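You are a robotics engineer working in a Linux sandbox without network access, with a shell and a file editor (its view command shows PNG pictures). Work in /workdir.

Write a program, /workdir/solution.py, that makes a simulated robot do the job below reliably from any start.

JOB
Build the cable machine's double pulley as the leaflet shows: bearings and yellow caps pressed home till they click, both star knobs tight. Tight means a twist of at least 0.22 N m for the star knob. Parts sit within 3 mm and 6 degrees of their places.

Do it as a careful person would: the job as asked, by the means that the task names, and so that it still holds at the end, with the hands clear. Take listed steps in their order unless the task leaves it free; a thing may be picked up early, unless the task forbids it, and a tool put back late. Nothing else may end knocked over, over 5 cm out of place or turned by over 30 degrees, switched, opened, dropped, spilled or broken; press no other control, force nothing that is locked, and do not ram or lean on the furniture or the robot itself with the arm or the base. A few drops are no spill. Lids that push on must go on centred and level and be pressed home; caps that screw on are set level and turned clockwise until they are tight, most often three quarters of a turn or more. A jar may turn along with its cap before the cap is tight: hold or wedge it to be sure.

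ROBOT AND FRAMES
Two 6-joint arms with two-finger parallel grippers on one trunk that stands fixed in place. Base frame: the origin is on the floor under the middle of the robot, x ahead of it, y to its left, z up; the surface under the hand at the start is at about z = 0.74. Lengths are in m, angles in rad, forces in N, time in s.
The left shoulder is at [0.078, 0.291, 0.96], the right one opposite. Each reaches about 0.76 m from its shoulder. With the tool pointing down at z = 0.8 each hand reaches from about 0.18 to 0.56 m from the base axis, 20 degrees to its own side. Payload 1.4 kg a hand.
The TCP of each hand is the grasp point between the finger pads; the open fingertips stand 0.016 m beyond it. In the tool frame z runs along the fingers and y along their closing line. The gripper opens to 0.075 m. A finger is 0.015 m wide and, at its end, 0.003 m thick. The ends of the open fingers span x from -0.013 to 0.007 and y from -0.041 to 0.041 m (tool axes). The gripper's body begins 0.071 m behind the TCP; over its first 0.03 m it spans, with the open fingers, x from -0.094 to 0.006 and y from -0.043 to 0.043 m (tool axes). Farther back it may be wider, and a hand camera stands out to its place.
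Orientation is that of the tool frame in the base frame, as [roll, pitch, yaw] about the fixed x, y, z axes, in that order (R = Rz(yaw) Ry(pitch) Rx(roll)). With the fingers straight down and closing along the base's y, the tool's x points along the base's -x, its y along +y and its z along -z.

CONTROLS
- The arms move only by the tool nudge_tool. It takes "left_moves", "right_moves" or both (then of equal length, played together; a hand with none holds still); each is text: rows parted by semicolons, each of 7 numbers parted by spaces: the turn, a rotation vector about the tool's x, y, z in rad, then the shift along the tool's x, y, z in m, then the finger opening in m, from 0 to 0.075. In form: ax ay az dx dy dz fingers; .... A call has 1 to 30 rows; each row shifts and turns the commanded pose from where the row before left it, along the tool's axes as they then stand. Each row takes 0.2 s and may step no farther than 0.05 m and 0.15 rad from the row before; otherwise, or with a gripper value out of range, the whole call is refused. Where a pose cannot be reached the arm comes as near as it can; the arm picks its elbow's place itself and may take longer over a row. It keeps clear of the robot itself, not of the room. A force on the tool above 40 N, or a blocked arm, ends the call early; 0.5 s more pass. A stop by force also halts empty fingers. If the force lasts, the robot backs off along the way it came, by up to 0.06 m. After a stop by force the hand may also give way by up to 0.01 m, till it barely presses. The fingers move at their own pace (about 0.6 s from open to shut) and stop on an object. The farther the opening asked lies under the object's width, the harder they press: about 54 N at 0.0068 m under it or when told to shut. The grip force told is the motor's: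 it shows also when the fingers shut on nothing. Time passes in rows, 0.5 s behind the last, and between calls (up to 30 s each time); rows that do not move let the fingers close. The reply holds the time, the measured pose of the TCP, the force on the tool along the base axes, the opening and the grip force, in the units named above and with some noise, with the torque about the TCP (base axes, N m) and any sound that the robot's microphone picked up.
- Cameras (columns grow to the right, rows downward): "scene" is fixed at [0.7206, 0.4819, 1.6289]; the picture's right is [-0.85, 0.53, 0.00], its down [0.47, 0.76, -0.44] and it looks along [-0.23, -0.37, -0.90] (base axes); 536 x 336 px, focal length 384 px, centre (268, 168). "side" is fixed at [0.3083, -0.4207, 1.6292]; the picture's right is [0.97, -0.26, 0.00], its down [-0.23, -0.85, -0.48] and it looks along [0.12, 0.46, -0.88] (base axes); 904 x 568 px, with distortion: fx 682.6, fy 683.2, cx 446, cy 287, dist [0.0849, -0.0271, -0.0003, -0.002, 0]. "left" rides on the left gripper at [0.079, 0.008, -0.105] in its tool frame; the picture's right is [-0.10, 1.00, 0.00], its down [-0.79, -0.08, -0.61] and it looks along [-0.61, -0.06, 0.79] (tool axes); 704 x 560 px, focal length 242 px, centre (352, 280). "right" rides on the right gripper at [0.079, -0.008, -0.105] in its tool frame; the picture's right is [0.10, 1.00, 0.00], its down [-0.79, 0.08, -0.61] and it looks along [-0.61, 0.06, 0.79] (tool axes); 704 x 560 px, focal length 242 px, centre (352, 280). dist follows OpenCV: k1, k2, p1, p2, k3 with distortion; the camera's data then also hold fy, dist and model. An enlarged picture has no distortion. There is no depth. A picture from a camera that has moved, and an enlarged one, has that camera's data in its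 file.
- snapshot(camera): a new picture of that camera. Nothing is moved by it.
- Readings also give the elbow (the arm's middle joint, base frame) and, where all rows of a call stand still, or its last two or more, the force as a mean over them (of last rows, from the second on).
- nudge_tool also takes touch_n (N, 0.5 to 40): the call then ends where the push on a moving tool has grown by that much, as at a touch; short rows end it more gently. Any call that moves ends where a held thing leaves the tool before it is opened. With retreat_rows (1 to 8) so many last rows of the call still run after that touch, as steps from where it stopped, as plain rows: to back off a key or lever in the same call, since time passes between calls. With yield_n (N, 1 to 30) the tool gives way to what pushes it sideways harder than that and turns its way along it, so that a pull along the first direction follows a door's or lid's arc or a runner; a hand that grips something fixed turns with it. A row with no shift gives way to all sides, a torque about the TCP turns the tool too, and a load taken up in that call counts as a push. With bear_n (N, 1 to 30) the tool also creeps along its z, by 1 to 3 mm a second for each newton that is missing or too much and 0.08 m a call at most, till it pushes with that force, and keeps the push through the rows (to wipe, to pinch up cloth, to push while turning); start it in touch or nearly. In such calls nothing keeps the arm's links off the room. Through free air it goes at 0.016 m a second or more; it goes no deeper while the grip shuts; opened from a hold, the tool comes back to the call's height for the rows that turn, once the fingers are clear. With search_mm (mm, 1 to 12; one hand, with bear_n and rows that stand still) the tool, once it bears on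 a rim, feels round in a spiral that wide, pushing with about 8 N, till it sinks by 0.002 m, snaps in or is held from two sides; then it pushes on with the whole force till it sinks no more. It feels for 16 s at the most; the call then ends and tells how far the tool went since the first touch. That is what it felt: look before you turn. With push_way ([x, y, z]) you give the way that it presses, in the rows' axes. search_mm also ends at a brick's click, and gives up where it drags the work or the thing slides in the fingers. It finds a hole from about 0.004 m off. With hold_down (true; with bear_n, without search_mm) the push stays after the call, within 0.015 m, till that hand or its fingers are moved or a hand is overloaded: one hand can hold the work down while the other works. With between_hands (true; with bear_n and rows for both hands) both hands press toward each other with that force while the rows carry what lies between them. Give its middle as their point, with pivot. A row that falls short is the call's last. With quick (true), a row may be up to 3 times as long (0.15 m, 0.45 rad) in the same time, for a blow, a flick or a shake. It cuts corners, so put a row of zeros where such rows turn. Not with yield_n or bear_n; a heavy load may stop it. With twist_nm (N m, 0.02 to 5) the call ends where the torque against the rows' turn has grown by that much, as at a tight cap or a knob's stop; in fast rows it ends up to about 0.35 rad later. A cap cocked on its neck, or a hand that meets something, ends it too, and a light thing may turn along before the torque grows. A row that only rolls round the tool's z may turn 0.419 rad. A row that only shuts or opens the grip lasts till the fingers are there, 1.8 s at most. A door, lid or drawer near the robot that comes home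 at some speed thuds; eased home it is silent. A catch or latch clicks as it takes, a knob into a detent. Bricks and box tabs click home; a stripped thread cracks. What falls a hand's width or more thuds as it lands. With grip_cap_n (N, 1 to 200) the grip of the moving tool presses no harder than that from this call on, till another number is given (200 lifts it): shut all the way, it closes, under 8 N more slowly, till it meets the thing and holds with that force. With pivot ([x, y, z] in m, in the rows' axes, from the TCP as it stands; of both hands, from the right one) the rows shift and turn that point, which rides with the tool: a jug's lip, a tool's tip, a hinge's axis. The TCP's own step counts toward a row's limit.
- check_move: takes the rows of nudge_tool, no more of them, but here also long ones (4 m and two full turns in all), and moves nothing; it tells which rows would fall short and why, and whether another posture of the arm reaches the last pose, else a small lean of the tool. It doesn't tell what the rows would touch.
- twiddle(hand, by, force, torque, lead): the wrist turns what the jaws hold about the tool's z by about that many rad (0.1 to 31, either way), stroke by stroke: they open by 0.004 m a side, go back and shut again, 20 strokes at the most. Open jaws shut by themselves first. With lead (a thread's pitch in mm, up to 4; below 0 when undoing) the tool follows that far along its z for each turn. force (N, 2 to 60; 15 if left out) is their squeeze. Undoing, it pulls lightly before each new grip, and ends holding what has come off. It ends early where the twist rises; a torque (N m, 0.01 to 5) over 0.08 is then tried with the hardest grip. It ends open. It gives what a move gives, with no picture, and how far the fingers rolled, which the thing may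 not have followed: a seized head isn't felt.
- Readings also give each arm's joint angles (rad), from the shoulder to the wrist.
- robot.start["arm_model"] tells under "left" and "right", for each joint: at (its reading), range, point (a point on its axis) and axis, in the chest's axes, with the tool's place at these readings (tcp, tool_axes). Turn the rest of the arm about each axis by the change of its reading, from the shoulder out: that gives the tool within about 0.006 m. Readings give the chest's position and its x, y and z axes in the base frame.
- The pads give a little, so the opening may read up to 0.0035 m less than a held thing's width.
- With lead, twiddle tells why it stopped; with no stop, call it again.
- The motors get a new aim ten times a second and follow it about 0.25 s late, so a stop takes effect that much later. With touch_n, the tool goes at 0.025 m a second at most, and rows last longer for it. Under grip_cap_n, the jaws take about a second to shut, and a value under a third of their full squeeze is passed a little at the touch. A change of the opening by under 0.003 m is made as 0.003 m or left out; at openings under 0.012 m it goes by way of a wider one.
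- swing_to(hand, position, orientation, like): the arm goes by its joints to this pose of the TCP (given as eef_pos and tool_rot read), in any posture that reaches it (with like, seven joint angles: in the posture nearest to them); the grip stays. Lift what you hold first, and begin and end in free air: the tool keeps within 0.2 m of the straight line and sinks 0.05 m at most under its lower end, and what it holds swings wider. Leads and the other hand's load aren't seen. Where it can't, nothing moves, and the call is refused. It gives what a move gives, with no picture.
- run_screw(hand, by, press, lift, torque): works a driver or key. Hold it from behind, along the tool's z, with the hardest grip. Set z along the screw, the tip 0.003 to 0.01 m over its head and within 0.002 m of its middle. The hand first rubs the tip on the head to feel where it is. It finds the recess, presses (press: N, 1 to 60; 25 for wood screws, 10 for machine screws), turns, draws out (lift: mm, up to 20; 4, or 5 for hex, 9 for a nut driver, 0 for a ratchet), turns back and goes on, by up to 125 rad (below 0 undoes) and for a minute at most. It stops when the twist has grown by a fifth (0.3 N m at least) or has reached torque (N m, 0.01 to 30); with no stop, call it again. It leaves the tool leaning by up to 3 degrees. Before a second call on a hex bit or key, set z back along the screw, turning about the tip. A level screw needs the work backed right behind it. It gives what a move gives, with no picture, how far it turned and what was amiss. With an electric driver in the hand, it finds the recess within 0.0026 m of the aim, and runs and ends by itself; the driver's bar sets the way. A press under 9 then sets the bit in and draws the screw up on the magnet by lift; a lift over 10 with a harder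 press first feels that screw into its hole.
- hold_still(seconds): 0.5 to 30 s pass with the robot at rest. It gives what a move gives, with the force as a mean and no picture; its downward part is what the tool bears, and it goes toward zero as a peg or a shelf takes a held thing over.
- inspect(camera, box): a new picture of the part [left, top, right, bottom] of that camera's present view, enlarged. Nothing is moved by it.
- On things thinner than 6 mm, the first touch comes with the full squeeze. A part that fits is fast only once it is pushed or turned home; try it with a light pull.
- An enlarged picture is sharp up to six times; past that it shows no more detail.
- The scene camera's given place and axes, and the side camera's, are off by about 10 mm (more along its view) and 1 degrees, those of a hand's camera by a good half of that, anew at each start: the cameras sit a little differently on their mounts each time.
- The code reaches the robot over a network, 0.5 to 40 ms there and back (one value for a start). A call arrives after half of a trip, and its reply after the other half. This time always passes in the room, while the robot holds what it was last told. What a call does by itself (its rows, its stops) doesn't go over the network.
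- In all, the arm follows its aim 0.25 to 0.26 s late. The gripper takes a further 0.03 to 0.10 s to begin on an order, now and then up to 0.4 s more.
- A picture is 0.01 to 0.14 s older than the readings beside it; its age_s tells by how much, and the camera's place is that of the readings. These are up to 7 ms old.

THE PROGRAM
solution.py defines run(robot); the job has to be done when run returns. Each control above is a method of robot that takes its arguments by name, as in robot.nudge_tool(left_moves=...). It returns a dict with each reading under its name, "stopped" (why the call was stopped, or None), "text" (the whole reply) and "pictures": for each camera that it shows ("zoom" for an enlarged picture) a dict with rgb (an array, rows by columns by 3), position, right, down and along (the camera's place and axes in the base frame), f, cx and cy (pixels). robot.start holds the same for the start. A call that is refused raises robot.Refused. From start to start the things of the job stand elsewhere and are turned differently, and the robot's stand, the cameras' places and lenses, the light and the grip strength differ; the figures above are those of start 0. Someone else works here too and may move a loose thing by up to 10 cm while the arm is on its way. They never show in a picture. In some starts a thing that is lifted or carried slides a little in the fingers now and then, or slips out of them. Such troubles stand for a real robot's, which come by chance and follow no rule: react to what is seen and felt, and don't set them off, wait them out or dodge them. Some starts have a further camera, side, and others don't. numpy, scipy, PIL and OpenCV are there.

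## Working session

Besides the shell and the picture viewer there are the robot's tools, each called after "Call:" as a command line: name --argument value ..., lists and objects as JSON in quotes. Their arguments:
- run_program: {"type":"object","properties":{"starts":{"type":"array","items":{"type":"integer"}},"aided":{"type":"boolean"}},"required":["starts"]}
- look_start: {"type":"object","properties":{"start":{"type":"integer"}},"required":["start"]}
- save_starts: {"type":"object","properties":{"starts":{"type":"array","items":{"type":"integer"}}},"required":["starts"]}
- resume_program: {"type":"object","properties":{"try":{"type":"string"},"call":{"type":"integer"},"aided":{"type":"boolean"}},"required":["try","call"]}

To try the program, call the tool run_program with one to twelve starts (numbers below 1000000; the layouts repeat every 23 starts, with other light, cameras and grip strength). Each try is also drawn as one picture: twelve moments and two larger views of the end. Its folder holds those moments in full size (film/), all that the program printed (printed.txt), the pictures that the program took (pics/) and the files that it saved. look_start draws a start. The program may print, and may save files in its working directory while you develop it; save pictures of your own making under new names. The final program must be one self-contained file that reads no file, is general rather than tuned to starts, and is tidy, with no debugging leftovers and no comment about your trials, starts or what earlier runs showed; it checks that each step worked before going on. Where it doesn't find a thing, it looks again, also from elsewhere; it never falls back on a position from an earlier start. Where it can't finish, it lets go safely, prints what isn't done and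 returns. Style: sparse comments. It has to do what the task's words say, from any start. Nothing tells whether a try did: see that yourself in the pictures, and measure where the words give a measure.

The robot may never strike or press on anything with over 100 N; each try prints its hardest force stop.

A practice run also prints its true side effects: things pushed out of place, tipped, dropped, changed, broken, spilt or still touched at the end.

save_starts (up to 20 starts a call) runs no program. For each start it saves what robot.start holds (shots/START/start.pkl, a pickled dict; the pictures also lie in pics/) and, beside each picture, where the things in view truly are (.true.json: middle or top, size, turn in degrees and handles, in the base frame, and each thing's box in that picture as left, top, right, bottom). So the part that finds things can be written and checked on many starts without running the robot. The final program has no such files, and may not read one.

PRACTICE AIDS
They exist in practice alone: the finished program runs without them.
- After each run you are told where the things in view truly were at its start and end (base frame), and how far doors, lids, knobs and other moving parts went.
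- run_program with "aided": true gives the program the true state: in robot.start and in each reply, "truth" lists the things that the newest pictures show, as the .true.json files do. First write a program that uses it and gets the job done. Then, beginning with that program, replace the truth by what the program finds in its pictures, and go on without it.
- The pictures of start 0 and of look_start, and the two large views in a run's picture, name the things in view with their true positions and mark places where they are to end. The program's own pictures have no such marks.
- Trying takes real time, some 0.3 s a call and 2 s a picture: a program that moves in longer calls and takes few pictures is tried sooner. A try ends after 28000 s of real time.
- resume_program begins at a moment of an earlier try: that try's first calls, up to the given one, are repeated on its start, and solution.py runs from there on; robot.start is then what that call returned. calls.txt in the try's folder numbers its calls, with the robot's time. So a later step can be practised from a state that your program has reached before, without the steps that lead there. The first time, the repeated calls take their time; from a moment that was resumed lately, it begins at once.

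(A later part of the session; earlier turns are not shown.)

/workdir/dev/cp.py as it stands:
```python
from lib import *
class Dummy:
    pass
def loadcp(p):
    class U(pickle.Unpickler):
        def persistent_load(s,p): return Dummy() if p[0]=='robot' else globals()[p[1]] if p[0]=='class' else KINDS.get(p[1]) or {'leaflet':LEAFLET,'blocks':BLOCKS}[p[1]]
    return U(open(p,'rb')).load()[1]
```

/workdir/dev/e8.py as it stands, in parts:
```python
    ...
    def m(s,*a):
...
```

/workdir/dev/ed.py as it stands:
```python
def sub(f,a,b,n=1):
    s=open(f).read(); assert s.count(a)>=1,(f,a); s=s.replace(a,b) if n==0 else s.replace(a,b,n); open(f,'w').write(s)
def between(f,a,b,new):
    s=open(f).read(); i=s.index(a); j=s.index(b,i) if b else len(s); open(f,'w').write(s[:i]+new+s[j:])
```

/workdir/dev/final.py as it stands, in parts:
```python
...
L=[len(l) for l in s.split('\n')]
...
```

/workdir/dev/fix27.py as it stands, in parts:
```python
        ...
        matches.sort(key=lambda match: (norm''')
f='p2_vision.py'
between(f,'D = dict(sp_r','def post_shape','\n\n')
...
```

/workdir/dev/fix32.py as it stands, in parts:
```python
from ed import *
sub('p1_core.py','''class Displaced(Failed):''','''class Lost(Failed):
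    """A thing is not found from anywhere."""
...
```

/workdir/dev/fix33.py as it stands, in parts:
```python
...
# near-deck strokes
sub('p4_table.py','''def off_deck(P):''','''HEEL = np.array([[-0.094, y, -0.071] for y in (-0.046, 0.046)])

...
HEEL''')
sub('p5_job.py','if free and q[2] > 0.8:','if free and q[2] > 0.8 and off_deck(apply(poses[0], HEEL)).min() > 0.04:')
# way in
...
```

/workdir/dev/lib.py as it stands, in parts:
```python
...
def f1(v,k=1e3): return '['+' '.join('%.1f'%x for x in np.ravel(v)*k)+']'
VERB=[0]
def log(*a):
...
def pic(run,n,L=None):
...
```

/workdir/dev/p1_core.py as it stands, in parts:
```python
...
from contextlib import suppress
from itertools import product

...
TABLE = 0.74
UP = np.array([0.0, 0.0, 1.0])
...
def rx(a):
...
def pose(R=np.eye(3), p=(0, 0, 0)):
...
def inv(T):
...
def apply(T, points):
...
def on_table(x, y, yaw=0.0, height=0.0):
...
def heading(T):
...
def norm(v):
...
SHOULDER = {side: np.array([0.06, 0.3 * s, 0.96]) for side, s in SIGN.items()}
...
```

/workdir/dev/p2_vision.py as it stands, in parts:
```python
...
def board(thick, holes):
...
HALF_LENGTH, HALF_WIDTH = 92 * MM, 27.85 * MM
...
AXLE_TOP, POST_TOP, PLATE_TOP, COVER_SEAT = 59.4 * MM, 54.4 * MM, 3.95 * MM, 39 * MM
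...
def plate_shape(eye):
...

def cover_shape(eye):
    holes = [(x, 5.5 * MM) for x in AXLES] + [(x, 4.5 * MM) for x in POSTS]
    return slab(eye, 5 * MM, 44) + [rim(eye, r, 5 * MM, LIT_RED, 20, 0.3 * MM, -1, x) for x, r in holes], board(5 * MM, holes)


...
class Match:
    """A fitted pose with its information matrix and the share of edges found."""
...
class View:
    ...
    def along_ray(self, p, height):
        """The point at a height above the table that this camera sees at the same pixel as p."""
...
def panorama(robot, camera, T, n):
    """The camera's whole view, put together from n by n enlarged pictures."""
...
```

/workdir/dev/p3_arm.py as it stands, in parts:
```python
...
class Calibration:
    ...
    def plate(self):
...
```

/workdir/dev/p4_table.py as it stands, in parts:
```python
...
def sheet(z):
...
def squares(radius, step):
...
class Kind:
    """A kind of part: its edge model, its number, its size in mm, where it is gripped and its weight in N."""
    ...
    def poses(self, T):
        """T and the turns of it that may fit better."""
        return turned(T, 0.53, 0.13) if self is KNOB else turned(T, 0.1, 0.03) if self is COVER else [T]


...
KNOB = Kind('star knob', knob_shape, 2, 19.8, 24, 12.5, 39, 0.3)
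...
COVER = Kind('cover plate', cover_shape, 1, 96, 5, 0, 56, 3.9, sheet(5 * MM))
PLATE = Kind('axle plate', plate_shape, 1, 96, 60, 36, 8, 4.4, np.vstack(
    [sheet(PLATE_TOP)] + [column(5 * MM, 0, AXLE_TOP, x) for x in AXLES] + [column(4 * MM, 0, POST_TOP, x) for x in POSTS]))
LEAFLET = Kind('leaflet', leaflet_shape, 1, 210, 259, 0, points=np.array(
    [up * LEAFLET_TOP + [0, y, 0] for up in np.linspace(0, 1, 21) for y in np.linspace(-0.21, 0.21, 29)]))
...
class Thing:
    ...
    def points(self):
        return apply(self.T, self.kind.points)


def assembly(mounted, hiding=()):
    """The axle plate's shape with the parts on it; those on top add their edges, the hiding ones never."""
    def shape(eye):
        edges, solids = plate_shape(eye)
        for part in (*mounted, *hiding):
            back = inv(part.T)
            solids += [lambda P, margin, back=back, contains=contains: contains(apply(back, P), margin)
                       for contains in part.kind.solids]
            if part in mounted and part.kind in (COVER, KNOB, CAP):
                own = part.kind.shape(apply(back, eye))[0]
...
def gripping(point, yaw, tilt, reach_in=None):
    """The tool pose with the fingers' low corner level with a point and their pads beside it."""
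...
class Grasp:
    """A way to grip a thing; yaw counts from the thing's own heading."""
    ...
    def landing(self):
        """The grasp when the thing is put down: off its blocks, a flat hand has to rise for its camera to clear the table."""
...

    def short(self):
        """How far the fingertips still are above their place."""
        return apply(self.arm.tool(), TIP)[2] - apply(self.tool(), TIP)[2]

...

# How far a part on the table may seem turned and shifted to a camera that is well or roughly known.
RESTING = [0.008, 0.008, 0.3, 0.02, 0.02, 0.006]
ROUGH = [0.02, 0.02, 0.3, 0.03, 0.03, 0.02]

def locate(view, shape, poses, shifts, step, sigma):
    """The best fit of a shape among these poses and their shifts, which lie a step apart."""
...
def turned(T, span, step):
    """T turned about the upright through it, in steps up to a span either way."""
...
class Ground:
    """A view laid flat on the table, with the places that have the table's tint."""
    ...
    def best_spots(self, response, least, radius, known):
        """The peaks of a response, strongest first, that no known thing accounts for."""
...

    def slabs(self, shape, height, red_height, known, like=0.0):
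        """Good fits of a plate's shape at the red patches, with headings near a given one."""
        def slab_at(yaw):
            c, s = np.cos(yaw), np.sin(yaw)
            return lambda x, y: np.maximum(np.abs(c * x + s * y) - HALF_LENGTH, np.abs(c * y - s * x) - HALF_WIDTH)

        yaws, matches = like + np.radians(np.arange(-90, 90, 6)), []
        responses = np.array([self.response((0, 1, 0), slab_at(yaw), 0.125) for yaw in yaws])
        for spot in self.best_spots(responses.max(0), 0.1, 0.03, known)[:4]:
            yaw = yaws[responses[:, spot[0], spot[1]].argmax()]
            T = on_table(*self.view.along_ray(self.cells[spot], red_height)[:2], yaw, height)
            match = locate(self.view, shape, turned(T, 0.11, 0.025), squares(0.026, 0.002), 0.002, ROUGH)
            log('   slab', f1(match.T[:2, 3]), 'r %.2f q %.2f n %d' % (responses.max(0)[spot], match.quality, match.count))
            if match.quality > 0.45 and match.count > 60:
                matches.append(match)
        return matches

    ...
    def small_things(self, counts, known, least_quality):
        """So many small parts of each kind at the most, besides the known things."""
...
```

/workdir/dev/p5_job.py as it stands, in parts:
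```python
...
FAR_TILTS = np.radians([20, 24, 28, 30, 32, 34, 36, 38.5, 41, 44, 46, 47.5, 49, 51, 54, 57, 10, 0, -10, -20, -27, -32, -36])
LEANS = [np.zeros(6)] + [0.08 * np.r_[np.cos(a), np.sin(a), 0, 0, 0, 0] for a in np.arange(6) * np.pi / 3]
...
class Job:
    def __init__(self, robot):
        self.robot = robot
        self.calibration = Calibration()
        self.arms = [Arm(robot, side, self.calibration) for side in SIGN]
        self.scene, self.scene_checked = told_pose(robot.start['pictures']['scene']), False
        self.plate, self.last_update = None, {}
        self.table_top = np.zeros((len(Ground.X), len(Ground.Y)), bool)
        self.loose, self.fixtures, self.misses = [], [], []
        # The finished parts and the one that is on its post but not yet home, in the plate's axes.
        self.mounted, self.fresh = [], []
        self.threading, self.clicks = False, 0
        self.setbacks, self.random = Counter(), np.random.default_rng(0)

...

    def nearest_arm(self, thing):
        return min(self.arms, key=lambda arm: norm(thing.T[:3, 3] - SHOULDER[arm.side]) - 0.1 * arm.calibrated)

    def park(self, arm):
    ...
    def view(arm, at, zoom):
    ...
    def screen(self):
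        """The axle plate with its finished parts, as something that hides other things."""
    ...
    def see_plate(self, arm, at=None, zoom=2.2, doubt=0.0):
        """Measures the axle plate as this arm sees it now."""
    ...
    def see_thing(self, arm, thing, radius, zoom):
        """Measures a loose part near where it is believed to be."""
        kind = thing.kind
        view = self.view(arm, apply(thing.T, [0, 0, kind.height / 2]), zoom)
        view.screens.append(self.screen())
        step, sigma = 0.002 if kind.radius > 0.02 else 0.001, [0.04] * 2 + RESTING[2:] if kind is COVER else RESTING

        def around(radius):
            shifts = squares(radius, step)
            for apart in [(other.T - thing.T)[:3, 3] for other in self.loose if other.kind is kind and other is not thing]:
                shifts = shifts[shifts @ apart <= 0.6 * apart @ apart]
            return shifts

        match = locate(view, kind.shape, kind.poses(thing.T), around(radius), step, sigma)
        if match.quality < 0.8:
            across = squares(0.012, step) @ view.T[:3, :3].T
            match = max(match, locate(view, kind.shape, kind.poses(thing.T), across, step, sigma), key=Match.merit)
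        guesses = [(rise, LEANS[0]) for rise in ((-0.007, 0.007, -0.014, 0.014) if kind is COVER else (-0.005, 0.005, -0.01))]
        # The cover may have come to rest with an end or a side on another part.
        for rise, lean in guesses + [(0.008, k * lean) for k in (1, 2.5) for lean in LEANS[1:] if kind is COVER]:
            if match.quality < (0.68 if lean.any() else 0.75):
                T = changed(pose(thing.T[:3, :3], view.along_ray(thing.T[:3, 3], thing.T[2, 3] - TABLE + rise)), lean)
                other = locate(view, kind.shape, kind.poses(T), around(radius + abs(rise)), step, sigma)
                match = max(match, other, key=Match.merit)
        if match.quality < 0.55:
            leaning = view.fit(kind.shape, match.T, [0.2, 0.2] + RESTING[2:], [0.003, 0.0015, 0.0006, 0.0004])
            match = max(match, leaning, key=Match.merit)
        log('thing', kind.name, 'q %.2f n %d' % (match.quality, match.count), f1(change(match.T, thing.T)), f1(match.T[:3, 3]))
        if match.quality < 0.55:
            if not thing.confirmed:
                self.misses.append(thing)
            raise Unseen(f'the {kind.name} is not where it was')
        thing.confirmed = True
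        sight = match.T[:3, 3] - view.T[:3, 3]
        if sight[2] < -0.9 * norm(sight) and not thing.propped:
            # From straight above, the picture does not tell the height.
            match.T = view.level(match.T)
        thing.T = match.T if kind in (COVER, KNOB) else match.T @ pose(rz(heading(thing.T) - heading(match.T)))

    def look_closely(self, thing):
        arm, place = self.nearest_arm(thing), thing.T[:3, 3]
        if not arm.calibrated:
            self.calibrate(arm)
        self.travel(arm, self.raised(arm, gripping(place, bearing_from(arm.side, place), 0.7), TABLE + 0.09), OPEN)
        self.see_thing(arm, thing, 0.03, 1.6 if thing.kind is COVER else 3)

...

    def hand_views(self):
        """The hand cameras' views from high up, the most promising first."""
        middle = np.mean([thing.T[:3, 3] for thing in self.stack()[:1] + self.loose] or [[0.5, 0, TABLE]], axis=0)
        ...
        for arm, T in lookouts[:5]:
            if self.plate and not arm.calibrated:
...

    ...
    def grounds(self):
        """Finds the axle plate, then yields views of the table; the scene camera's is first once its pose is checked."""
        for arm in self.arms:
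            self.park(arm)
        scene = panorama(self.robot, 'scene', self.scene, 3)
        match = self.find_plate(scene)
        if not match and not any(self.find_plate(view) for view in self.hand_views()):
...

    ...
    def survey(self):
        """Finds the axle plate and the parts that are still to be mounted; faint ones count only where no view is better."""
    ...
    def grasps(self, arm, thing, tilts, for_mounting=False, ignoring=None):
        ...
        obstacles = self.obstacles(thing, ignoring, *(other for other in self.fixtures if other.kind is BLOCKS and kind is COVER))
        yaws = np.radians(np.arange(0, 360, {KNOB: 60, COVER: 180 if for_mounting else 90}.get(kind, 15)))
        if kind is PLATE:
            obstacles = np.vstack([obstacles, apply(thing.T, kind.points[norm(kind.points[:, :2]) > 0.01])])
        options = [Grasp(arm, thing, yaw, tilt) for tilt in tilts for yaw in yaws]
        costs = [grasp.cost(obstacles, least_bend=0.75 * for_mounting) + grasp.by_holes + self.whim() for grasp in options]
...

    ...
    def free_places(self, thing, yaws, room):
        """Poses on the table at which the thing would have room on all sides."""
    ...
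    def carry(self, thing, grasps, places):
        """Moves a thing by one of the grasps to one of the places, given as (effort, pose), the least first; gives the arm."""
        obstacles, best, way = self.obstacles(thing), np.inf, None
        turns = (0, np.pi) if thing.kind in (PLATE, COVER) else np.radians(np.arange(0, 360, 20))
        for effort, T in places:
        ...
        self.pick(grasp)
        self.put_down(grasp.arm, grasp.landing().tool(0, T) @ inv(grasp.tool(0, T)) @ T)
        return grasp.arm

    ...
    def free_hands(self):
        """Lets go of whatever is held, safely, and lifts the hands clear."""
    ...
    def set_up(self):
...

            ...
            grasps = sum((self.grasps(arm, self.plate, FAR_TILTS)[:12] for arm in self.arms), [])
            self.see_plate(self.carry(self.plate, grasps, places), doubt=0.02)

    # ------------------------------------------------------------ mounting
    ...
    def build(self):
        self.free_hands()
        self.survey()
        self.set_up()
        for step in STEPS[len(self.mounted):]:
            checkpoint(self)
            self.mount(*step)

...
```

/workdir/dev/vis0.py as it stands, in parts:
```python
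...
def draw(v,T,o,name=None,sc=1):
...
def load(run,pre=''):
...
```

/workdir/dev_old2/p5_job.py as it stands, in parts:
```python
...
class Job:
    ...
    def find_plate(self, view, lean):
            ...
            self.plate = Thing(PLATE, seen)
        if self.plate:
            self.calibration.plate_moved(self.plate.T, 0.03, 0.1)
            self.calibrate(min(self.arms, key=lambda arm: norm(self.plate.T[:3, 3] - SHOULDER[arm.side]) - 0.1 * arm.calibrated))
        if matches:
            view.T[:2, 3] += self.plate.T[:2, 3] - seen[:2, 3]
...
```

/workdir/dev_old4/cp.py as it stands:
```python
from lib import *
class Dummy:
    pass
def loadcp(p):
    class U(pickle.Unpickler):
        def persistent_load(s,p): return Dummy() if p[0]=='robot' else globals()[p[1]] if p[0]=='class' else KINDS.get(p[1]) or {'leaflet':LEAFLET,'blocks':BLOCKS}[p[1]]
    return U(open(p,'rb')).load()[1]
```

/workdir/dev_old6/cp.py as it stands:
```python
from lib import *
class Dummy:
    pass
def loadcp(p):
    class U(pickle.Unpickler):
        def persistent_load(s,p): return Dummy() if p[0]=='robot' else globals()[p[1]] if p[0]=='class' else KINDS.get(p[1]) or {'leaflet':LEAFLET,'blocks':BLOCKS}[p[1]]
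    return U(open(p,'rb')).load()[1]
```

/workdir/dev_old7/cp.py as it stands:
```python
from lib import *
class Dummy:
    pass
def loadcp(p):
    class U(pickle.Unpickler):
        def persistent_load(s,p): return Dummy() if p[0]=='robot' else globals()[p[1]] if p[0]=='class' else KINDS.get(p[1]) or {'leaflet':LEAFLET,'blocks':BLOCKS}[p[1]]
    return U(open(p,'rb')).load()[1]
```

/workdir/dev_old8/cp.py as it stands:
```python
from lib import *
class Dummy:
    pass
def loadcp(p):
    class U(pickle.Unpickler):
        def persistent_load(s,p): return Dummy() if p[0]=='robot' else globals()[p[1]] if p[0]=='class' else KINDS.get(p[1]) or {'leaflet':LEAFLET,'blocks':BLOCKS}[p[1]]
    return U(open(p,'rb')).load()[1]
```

```bash
cd /workdir/dev; cp -r /workdir/dev /workdir/dev_old9; cat > fix35.py <<'E'
from ed import *
sub('p2_vision.py','''def cover_shape(eye):''','''def fallen_shape(eye):
    """The axle plate where it may be seen from below, so that it hides its posts."""
    edges, solids = plate_shape(eye)
    return edges, solids + board(PLATE_TOP, ())


def cover_shape(eye):''')
sub('p4_table.py',"turned(T, 0.1, 0.03) if self is COVER else [T]","turned(T, 0.1, 0.03) if self in SLABS else [T]")
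sub('p4_table.py','''LEAFLET = Kind(''','''FALLEN = Kind('fallen axle plate', fallen_shape, 1, 96, 60, 36, 8, 4.4, PLATE.points)
SLABS = COVER, PLATE, FALLEN
LEAFLET = Kind(''')
sub('p4_table.py','''        return apply(self.T, self.kind.points)
''','''        return apply(self.T, self.kind.points)

    def on_side(self):
        """On which of its sides it lies: 1, -1, or 0 for neither."""
        return np.sign(self.T[2, 1]) * (self.T[2, 2] < 0.5)


def rolled(T, angle):
    """A plate's flat pose T, tipped up about one of its long edges."""
    edge = pose(p=(0, -np.sign(angle) * HALF_WIDTH, 0))
    return T @ edge @ pose(rx(angle)) @ inv(edge)
''')
sub('p4_table.py','''    def short(self):''','''    def set_down(self, T):
        """The pose in which the thing is let go so as to rest at T."""
        return self.landing().tool(0, T) @ inv(self.tool(0, T)) @ T

    def short(self):''')
sub('p4_table.py','''

# How far a part on the table may seem''','''

class Righting(Grasp):
    """A grip that follows the lean of the fallen axle plate; where that lies on its side, it is taken by its upper edge."""

    def __init__(self, arm, thing, yaw, tilt):
        super().__init__(arm, thing, yaw, tilt)
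        self.side = thing.on_side()
        if self.side:
            self.width, self.height, self.over, self.gape = PLATE_TOP, 0.012, 0.024, 0.024

    def tool(self, lift=0.0, T=None):
        T = self.thing.T if T is None else self.set_down(T)
        upright = pose(rx(-self.side * np.pi / 2), abs(self.side) * PLATE_TOP / 2 * UP)
        return T @ upright @ gripping(UP * (self.height + lift), self.yaw, self.tilt)

    def set_down(self, T):
        return rolled(T, 0.85 * self.side)


# How far a part on the table may seem''')
sub('p4_table.py','''    def slabs(self, shape, height, red_height, known, like=0.0):''','''    def slabs(self, shape, height, red_height, known, like=0.0, rolls=(0.0,)):''')
sub('p4_table.py','''        for spot in self.best_spots(responses.max(0), 0.1, 0.03, known)[:4]:
            yaw = yaws[responses[:, spot[0], spot[1]].argmax()]
            T = on_table(*self.view.along_ray(self.cells[spot], red_height)[:2], yaw, height)
            match = locate(self.view, shape, turned(T, 0.11, 0.025), squares(0.026, 0.002), 0.002, ROUGH)
''','''        sigma = [0.1, 0.1] + ROUGH[2:] if any(rolls) else ROUGH
        for spot, roll in product(self.best_spots(responses.max(0), 0.1, 0.03, known)[:4], rolls):
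            yaw, rise = yaws[responses[:, spot[0], spot[1]].argmax()], HALF_WIDTH * abs(np.sin(roll))
            T = on_table(*self.view.along_ray(self.cells[spot], red_height + rise)[:2], yaw, height + rise) @ pose(rx(roll))
            match = locate(self.view, shape, turned(T, 0.11, 0.025), squares(0.026, 0.002), 0.002, sigma)
''')
sub('p1_core.py','from itertools import product','from itertools import product')
sub('p5_job.py',"self.plate, self.last_update = None, {}","self.plate, self.plate_under_way, self.last_update = None, False, {}")
sub('p5_job.py','''        return min(self.arms, key=lambda arm: norm(thing.T[:3, 3] - SHOULDER[arm.side]) - 0.1 * arm.calibrated)
''','''        return min(self.usable_arms(), key=lambda arm: norm(thing.T[:3, 3] - SHOULDER[arm.side]) - 0.1 * arm.calibrated)
''')
sub('p5_job.py','''    def nearest_arm(self, thing):''','''    def usable_arms(self):
        """The arms that are calibrated, or can be on the axle plate."""
        return [arm for arm in self.arms if arm.calibrated or self.plate]

    def nearest_arm(self, thing):''')
sub('p5_job.py','''        view.screens.append(self.screen())
        step, sigma = 0.002 if kind.radius > 0.02 else 0.001, [0.04] * 2 + RESTING[2:] if kind is COVER else RESTING
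''','''        if self.plate:
            view.screens.append(self.screen())
        step, sigma = 0.002 if kind.radius > 0.02 else 0.001, [0.04] * 2 + RESTING[2:] if kind in SLABS else RESTING
''')
sub('p5_job.py',"-0.014, 0.014) if kind is COVER else","-0.014, 0.014) if kind in SLABS else")
sub('p5_job.py',"# The cover may have come to rest","# A plate may have come to rest")
sub('p5_job.py',"for lean in LEANS[1:] if kind is COVER]","for lean in LEANS[1:] if kind in SLABS]")
sub('p5_job.py',"* norm(sight) and not thing.propped:","* norm(sight) and kind not in SLABS:")
sub('p5_job.py',"match.T if kind in (COVER, KNOB) else","match.T if kind in (*SLABS, KNOB) else")
sub('p5_job.py',"1.6 if thing.kind is COVER else 3)","1.6 if thing.kind in SLABS else 3)")
sub('p5_job.py','''    def hand_views(self):''','''    def scene_view(self):
        for arm in self.arms:
            self.park(arm)
        return panorama(self.robot, 'scene', self.scene, 3)

    def hand_views(self):''')
sub('p5_job.py','''        for arm in self.arms:
            self.park(arm)
        scene = panorama(self.robot, 'scene', self.scene, 3)
''','''        scene = self.scene_view()
''')
sub('p5_job.py','''        yaws = np.radians(np.arange(0, 360, {KNOB: 60, COVER: 180 if for_mounting else 90}.get(kind, 15)))
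        if kind is PLATE:
''','''        yaws = np.radians(np.arange(0, 360, 180 if thing.on_side() else {KNOB: 60, COVER: 180 if for_mounting else 90}.get(kind, 15)))
        if kind in (PLATE, FALLEN) and not thing.on_side():
''')
sub('p5_job.py',"options = [Grasp(arm, thing, yaw, tilt) for tilt in tilts for yaw in yaws]","options = [(Righting if kind is FALLEN else Grasp)(arm, thing, yaw, tilt) for tilt in tilts for yaw in yaws]")
sub('p5_job.py',"turns = (0, np.pi) if thing.kind in (PLATE, COVER) else","turns = (0, np.pi) if thing.kind in SLABS else")
sub('p5_job.py',"grasp.landing().tool(0, T) @ inv(grasp.tool(0, T)) @ T)","grasp.set_down(T))")
sub('p5_job.py','''            self.see_plate(self.carry(self.plate, grasps, places), doubt=0.02)
''','''            self.plate_under_way = True
            self.see_plate(self.carry(self.plate, grasps, places), doubt=0.02)
            self.plate_under_way = False

    def find_fallen(self, view):
        """The axle plate, however it lies, or None; parts that it has pushed aside are added to the known ones."""
        ground, known = Ground(view), [thing for thing in self.loose if thing.kind is COVER] + self.fixtures
        matches = ground.slabs(fallen_shape, 0, PLATE_TOP, known, rolls=(0, -0.2, 0.2, -0.4, 0.4, -1.75, 1.75, -1.97, 1.97))
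        if not matches:
            return None
        fallen = Thing(FALLEN, max(matches, key=Match.merit).T)
        fallen.T[:3, 3] = view.along_ray(fallen.T[:3, 3], fallen.T[2, 3] - fallen.points()[:, 2].min())
        self.loose += [fallen] + ground.small_things({kind: kind.count for kind in Ground.LOOKS}, self.loose + [fallen] + self.fixtures, 0.6)
        with suppress(Unseen):
            self.look_closely(fallen)
            return fallen
        self.loose.remove(fallen)
        return None

    def right_plate(self):
        """Lays the axle plate flat again where it has slipped and come to lean on something or to lie on its side."""
        self.plate, self.loose = None, [thing for thing in self.loose if thing.kind is not FALLEN]
        fallen = self.find_fallen(self.scene_view()) or next(filter(None, map(self.find_fallen, self.hand_views())), None)
        if fallen and apply(fallen.T, sheet(0))[:, 2].max() > TABLE + 0.007:
            grasps = sum((self.grasps(arm, fallen, FAR_TILTS)[:12] for arm in self.usable_arms()), [])
            places = [(5 * norm((T - fallen.T)[:2, 3]), T) for T in self.free_places(fallen, np.radians(np.arange(0, 180, 30)), 0.03)]
            self.carry(fallen, grasps, sorted(places, key=lambda place: place[0]))
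''')
sub('p5_job.py','''        self.free_hands()
        self.survey()
''','''        self.free_hands()
        if self.plate_under_way:
            self.right_plate()
        self.survey()
        self.plate_under_way = False
''')
E
python3 fix35.py; python3 final.py /tmp/f.py; grep -n "\.count" p*.py | grep -v match.count | cut -c1-140; sed -n 36,52p ../runs/031_start429/calls.txt | tr '\n' ';'; cat > t37.py <<'E'
from cp import *
VERB[0]=1
run='031_start429';L=pickle.load(open(f'/workdir/runs/{run}/log.pkl','rb'))
ims=[]
for n in [i for i,p in enumerate(L['PICS']) if p.get('panorama') and 7<i<84]:
    v,p=pic(run,n,L);v.hand=p['fits'][0]['hand'] if p['fits'] else None
    VERB[0]=0;t=time.time()
    ms=Ground(v).slabs(fallen_shape,0,PLATE_TOP,[Thing(COVER,on_table(.623,.051,np.radians(-78),.014))],rolls=(0, -0.2, 0.2, -0.4, 0.4, -1.75, 1.75, -1.97, 1.97))
    print(n,p['side'],'%.0f s'%(time.time()-t),[(f1(m.T[:3,3]),'%.2f %.2f q %.2f n %d'%(heading(m.T),np.arctan2(m.T[2,1],m.T[2,2]),m.quality,m.count)) for m in ms])
E
python3 t37.py
```

```text
once: ['run']
undefined: set()
unused in leaflet_shape {'_eye'}
unused in shape {'_eye'}
2196 lines; >120: 59 >140: 1 max 141
p2_vision.py:178:        self.T, self.information, self.quality, self.count = T, information, quality, count
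p2_vision.py:181:        return self.quality * np.sqrt(self.count)
p4_table.py:23:        self.name, self.shape, self.count, self.weight = name, shape, count, weight
p5_job.py:716:        self.loose += [fallen] + ground.small_things({kind: kind.count for kind in Ground.LOOKS}, self.loose + [fallen] + self
36 60.0 s nudge_tool;37 60.7 s nudge_tool;38 62.7 s nudge_tool;39 65.6 s nudge_tool;40 69.2 s nudge_tool;41 70.0 s swing_to;42 76.3 s nudge_tool;43 76.4 s inspect;44 76.4 s inspect;45 76.5 s inspect;46 76.5 s inspect;47 76.5 s inspect;48 76.6 s inspect;49 76.6 s inspect;50 76.7 s inspect;51 76.7 s inspect;52 81.1 s swing_to;8 scene 21 s [('[346.8 58.7 769.4]', '-1.20 2.01 q 0.51 n 161')]
16 right 14 s []
38 left 22 s []
46 right 10 s []
68 left 11 s []
76 right 6 s []
```

```bash
cd /workdir/dev; cat > t38.py <<'E'
from cp import *
run='031_start429';L=pickle.load(open(f'/workdir/runs/{run}/log.pkl','rb'))
ims=[]
T0=on_table(.3468,.0587,-1.2,.027)@pose(rx(2.0))
for n in (8,16,38,46,68,76):
    v,p=pic(run,n,L);v.hand=p['fits'][0]['hand'] if p['fits'] else None
    m=locate(v,fallen_shape,turned(T0,.11,.025),squares(.04,.002),.002,[.1,.1]+ROUGH[2:])
    print(n,m.quality,m.count,f1(m.T[:3,3]))
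    im=draw(v,fallen_shape,m.T,crop=True);ims.append(cv2.resize(im,(420,420)))
cv2.imwrite('/tmp/a.png',np.vstack([np.hstack(ims[:3]),np.hstack(ims[3:])]))
E
python3 t38.py
```

```text
8 0.538961038961039 166 [346.2 58.3 771.7]
16 0.39429928741092635 166 [351.6 63.1 758.6]
38 0.3542319749216301 113 [343.0 67.9 765.7]
46 0.39 78 [347.7 52.8 765.7]
68 0.20072992700729927 55 [333.8 61.6 768.1]
76 0.0 0 [306.8 18.7 767.0]
```

View /tmp/a.png

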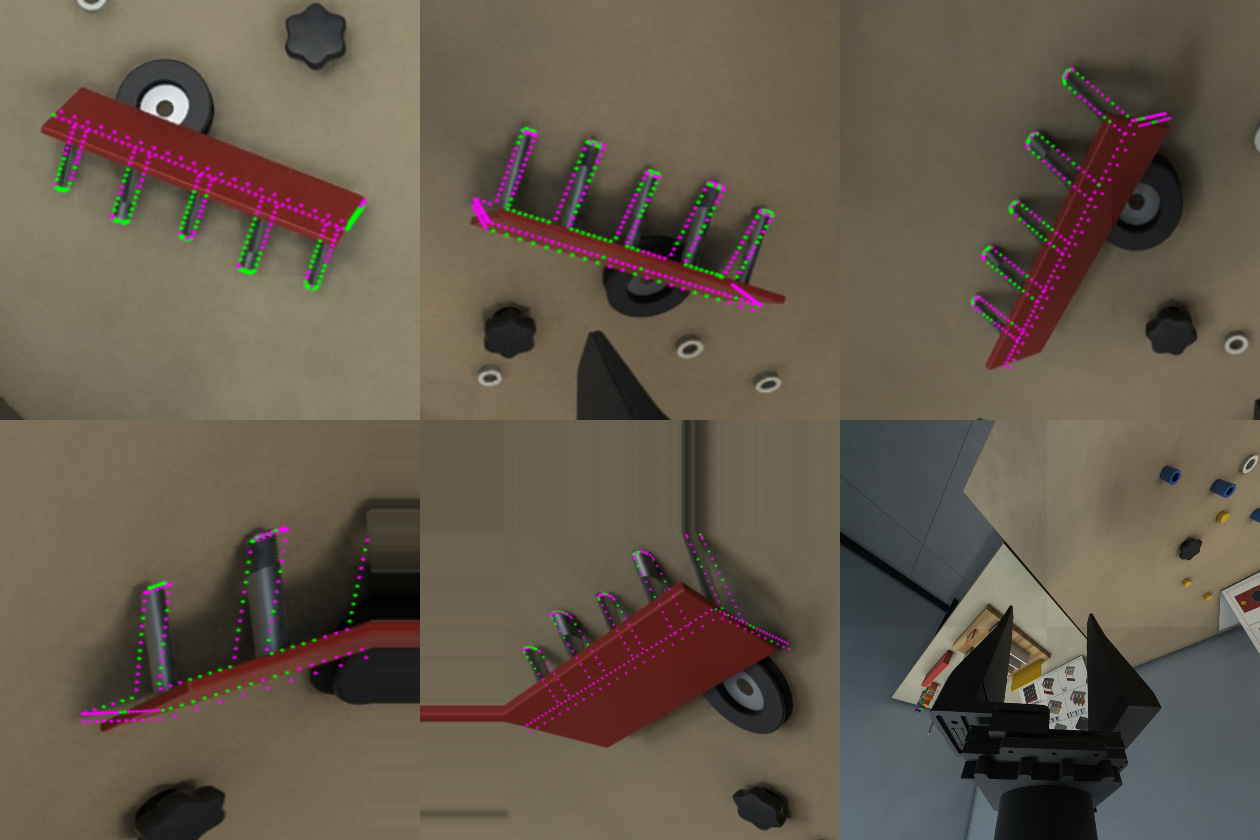

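```bash
cd /workdir; ls; ls dev | head -100; wc -l dev/p*.py final_A.py; cp final_A.py solution.py
```

```text
__pycache__
dev
dev_old1
dev_old2
dev_old3
dev_old4
dev_old5
dev_old6
dev_old7
dev_old8
dev_old9
final_A.py
ov.py
pics
runs
shots
solution.py
start0
an1.py
an10.py
an11.py
an12.py
an13.py
an14.py
an15.py
an2.py
an3.py
an4.py
an5.py
an6.py
an7.py
an8.py
an9.py
base0.py
cal1.pkl
cal1.py
cal2.py
cal3.py
cal4.pkl
cal4.py
cal5.py
cal6.py
calf.py
cp.py
dk.py
e1.py
e2.py
e3.py
e4.py
e5.py
e6.py
e7.py
e8.py
ed.py
final.py
final_out.py
fix26.py
fix27.py
fix28.py
fix31.py
fix32.py
fix33.py
fix35.py
hooks.py
kin0.py
lay.py
lf.py
lib.py
mk.sh
mont.py
old_p5.txt
p1_core.py
p2_vision.py
p3_arm.py
p4_table.py
p5_job.py
plot.py
rep.sh
rp1.py
rp2.py
rp3.py
rp4.py
rp5.py
rp6.py
rp7.py
rp8.py
rp9.py
sh.py
st1.py
st10.py
st11.py
st12.py
st13.py
st14.py
st2.py
st3.py
st4.py
st5.py
st6.py
st7.py
st8.py
st9.py
t1.py
t10.py
t11.py
t12.py
t13.py
t14.py
t15.py
t16.py
t17.py
t18.py
t19.py
t2.py
t20.py
t21.py
t22.py
t23.py
   193 dev/p1_core.py
   333 dev/p2_vision.py
   292 dev/p3_arm.py
   329 dev/p4_table.py
  1079 dev/p5_job.py
    21 dev/plot.py
  2053 final_A.py
  4300 total
```

```bash
cd /workdir; for f in p1_core p2_vision p3_arm p4_table p5_job; do diff dev_old9/$f.py dev/$f.py; done
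```

```text
85a86,91
> def fallen_shape(eye):
>     """The axle plate where it may be seen from below, so that it hides its posts."""
>     edges, solids = plate_shape(eye)
>     return edges, solids + board(PLATE_TOP, ())
> 
> 
31c31
<         return turned(T, 0.53, 0.13) if self is KNOB else turned(T, 0.1, 0.03) if self is COVER else [T]
---
>         return turned(T, 0.53, 0.13) if self is KNOB else turned(T, 0.1, 0.03) if self in SLABS else [T]
42a43,44
> FALLEN = Kind('fallen axle plate', fallen_shape, 1, 96, 60, 36, 8, 4.4, PLATE.points)
> SLABS = COVER, PLATE, FALLEN
59a62,71
>     def on_side(self):
>         """On which of its sides it lies: 1, -1, or 0 for neither."""
>         return np.sign(self.T[2, 1]) * (self.T[2, 2] < 0.5)
> 
> 
> def rolled(T, angle):
>     """A plate's flat pose T, tipped up about one of its long edges."""
>     edge = pose(p=(0, -np.sign(angle) * HALF_WIDTH, 0))
>     return T @ edge @ pose(rx(angle)) @ inv(edge)
> 
141a154,157
>     def set_down(self, T):
>         """The pose in which the thing is let go so as to rest at T."""
>         return self.landing().tool(0, T) @ inv(self.tool(0, T)) @ T
> 
167a184,201
> class Righting(Grasp):
>     """A grip that follows the lean of the fallen axle plate; where that lies on its side, it is taken by its upper edge."""
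> 
>     def __init__(self, arm, thing, yaw, tilt):
>         super().__init__(arm, thing, yaw, tilt)
>         self.side = thing.on_side()
>         if self.side:
>             self.width, self.height, self.over, self.gape = PLATE_TOP, 0.012, 0.024, 0.024
> 
>     def tool(self, lift=0.0, T=None):
>         T = self.thing.T if T is None else self.set_down(T)
>         upright = pose(rx(-self.side * np.pi / 2), abs(self.side) * PLATE_TOP / 2 * UP)
>         return T @ upright @ gripping(UP * (self.height + lift), self.yaw, self.tilt)
> 
>     def set_down(self, T):
>         return rolled(T, 0.85 * self.side)
> 
> 
246c280
<     def slabs(self, shape, height, red_height, known, like=0.0):
---
>     def slabs(self, shape, height, red_height, known, like=0.0, rolls=(0.0,)):
254,257c288,292
<         for spot in self.best_spots(responses.max(0), 0.1, 0.03, known)[:4]:
<             yaw = yaws[responses[:, spot[0], spot[1]].argmax()]
<             T = on_table(*self.view.along_ray(self.cells[spot], red_height)[:2], yaw, height)
<             match = locate(self.view, shape, turned(T, 0.11, 0.025), squares(0.026, 0.002), 0.002, ROUGH)
---
>         sigma = [0.1, 0.1] + ROUGH[2:] if any(rolls) else ROUGH
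>         for spot, roll in product(self.best_spots(responses.max(0), 0.1, 0.03, known)[:4], rolls):
>             yaw, rise = yaws[responses[:, spot[0], spot[1]].argmax()], HALF_WIDTH * abs(np.sin(roll))
>             T = on_table(*self.view.along_ray(self.cells[spot], red_height + rise)[:2], yaw, height + rise) @ pose(rx(roll))
>             match = locate(self.view, shape, turned(T, 0.11, 0.025), squares(0.026, 0.002), 0.002, sigma)
17c17
<         self.plate, self.last_update = None, {}
---
>         self.plate, self.plate_under_way, self.last_update = None, False, {}
101a102,105
>     def usable_arms(self):
>         """The arms that are calibrated, or can be on the axle plate."""
>         return [arm for arm in self.arms if arm.calibrated or self.plate]
> 
103c107
<         return min(self.arms, key=lambda arm: norm(thing.T[:3, 3] - SHOULDER[arm.side]) - 0.1 * arm.calibrated)
---
>         return min(self.usable_arms(), key=lambda arm: norm(thing.T[:3, 3] - SHOULDER[arm.side]) - 0.1 * arm.calibrated)
207,208c211,213
<         view.screens.append(self.screen())
<         step, sigma = 0.002 if kind.radius > 0.02 else 0.001, [0.04] * 2 + RESTING[2:] if kind is COVER else RESTING
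---
>         if self.plate:
>             view.screens.append(self.screen())
>         step, sigma = 0.002 if kind.radius > 0.02 else 0.001, [0.04] * 2 + RESTING[2:] if kind in SLABS else RESTING
220,222c225,227
<         guesses = [(rise, LEANS[0]) for rise in ((-0.007, 0.007, -0.014, 0.014) if kind is COVER else (-0.005, 0.005, -0.01))]
<         # The cover may have come to rest with an end or a side on another part.
<         for rise, lean in guesses + [(0.008, k * lean) for k in (1, 2.5) for lean in LEANS[1:] if kind is COVER]:
---
>         guesses = [(rise, LEANS[0]) for rise in ((-0.007, 0.007, -0.014, 0.014) if kind in SLABS else (-0.005, 0.005, -0.01))]
>         # A plate may have come to rest with an end or a side on another part.
>         for rise, lean in guesses + [(0.008, k * lean) for k in (1, 2.5) for lean in LEANS[1:] if kind in SLABS]:
237c242
<         if sight[2] < -0.9 * norm(sight) and not thing.propped:
---
>         if sight[2] < -0.9 * norm(sight) and kind not in SLABS:
240c245
<         thing.T = match.T if kind in (COVER, KNOB) else match.T @ pose(rz(heading(thing.T) - heading(match.T)))
---
>         thing.T = match.T if kind in (*SLABS, KNOB) else match.T @ pose(rz(heading(thing.T) - heading(match.T)))
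247c252
<         self.see_thing(arm, thing, 0.03, 1.6 if thing.kind is COVER else 3)
---
>         self.see_thing(arm, thing, 0.03, 1.6 if thing.kind in SLABS else 3)
315a321,325
>     def scene_view(self):
>         for arm in self.arms:
>             self.park(arm)
>         return panorama(self.robot, 'scene', self.scene, 3)
> 
350,352c360
<         for arm in self.arms:
<             self.park(arm)
<         scene = panorama(self.robot, 'scene', self.scene, 3)
---
>         scene = self.scene_view()
415,416c423,424
<         yaws = np.radians(np.arange(0, 360, {KNOB: 60, COVER: 180 if for_mounting else 90}.get(kind, 15)))
<         if kind is PLATE:
---
>         yaws = np.radians(np.arange(0, 360, 180 if thing.on_side() else {KNOB: 60, COVER: 180 if for_mounting else 90}.get(kind, 15)))
>         if kind in (PLATE, FALLEN) and not thing.on_side():
418c426
<         options = [Grasp(arm, thing, yaw, tilt) for tilt in tilts for yaw in yaws]
---
>         options = [(Righting if kind is FALLEN else Grasp)(arm, thing, yaw, tilt) for tilt in tilts for yaw in yaws]
560c568
<         turns = (0, np.pi) if thing.kind in (PLATE, COVER) else np.radians(np.arange(0, 360, 20))
---
>         turns = (0, np.pi) if thing.kind in SLABS else np.radians(np.arange(0, 360, 20))
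573c581
<         self.put_down(grasp.arm, grasp.landing().tool(0, T) @ inv(grasp.tool(0, T)) @ T)
---
>         self.put_down(grasp.arm, grasp.set_down(T))
695a704
>             self.plate_under_way = True
696a706,730
>             self.plate_under_way = False
> 
>     def find_fallen(self, view):
>         """The axle plate, however it lies, or None; parts that it has pushed aside are added to the known ones."""
>         ground, known = Ground(view), [thing for thing in self.loose if thing.kind is COVER] + self.fixtures
>         matches = ground.slabs(fallen_shape, 0, PLATE_TOP, known, rolls=(0, -0.2, 0.2, -0.4, 0.4, -1.75, 1.75, -1.97, 1.97))
>         if not matches:
>             return None
>         fallen = Thing(FALLEN, max(matches, key=Match.merit).T)
>         fallen.T[:3, 3] = view.along_ray(fallen.T[:3, 3], fallen.T[2, 3] - fallen.points()[:, 2].min())
>         self.loose += [fallen] + ground.small_things({kind: kind.count for kind in Ground.LOOKS}, self.loose + [fallen] + self.fixtures, 0.6)
>         with suppress(Unseen):
>             self.look_closely(fallen)
>             return fallen
>         self.loose.remove(fallen)
>         return None
> 
>     def right_plate(self):
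>         """Lays the axle plate flat again where it has slipped and come to lean on something or to lie on its side."""
>         self.plate, self.loose = None, [thing for thing in self.loose if thing.kind is not FALLEN]
>         fallen = self.find_fallen(self.scene_view()) or next(filter(None, map(self.find_fallen, self.hand_views())), None)
>         if fallen and apply(fallen.T, sheet(0))[:, 2].max() > TABLE + 0.007:
>             grasps = sum((self.grasps(arm, fallen, FAR_TILTS)[:12] for arm in self.usable_arms()), [])
>             places = [(5 * norm((T - fallen.T)[:2, 3]), T) for T in self.free_places(fallen, np.radians(np.arange(0, 180, 30)), 0.03)]
>             self.carry(fallen, grasps, sorted(places, key=lambda place: place[0]))
1016a1051,1052
>         if self.plate_under_way:
>             self.right_plate()
1017a1054
>         self.plate_under_way = False
```

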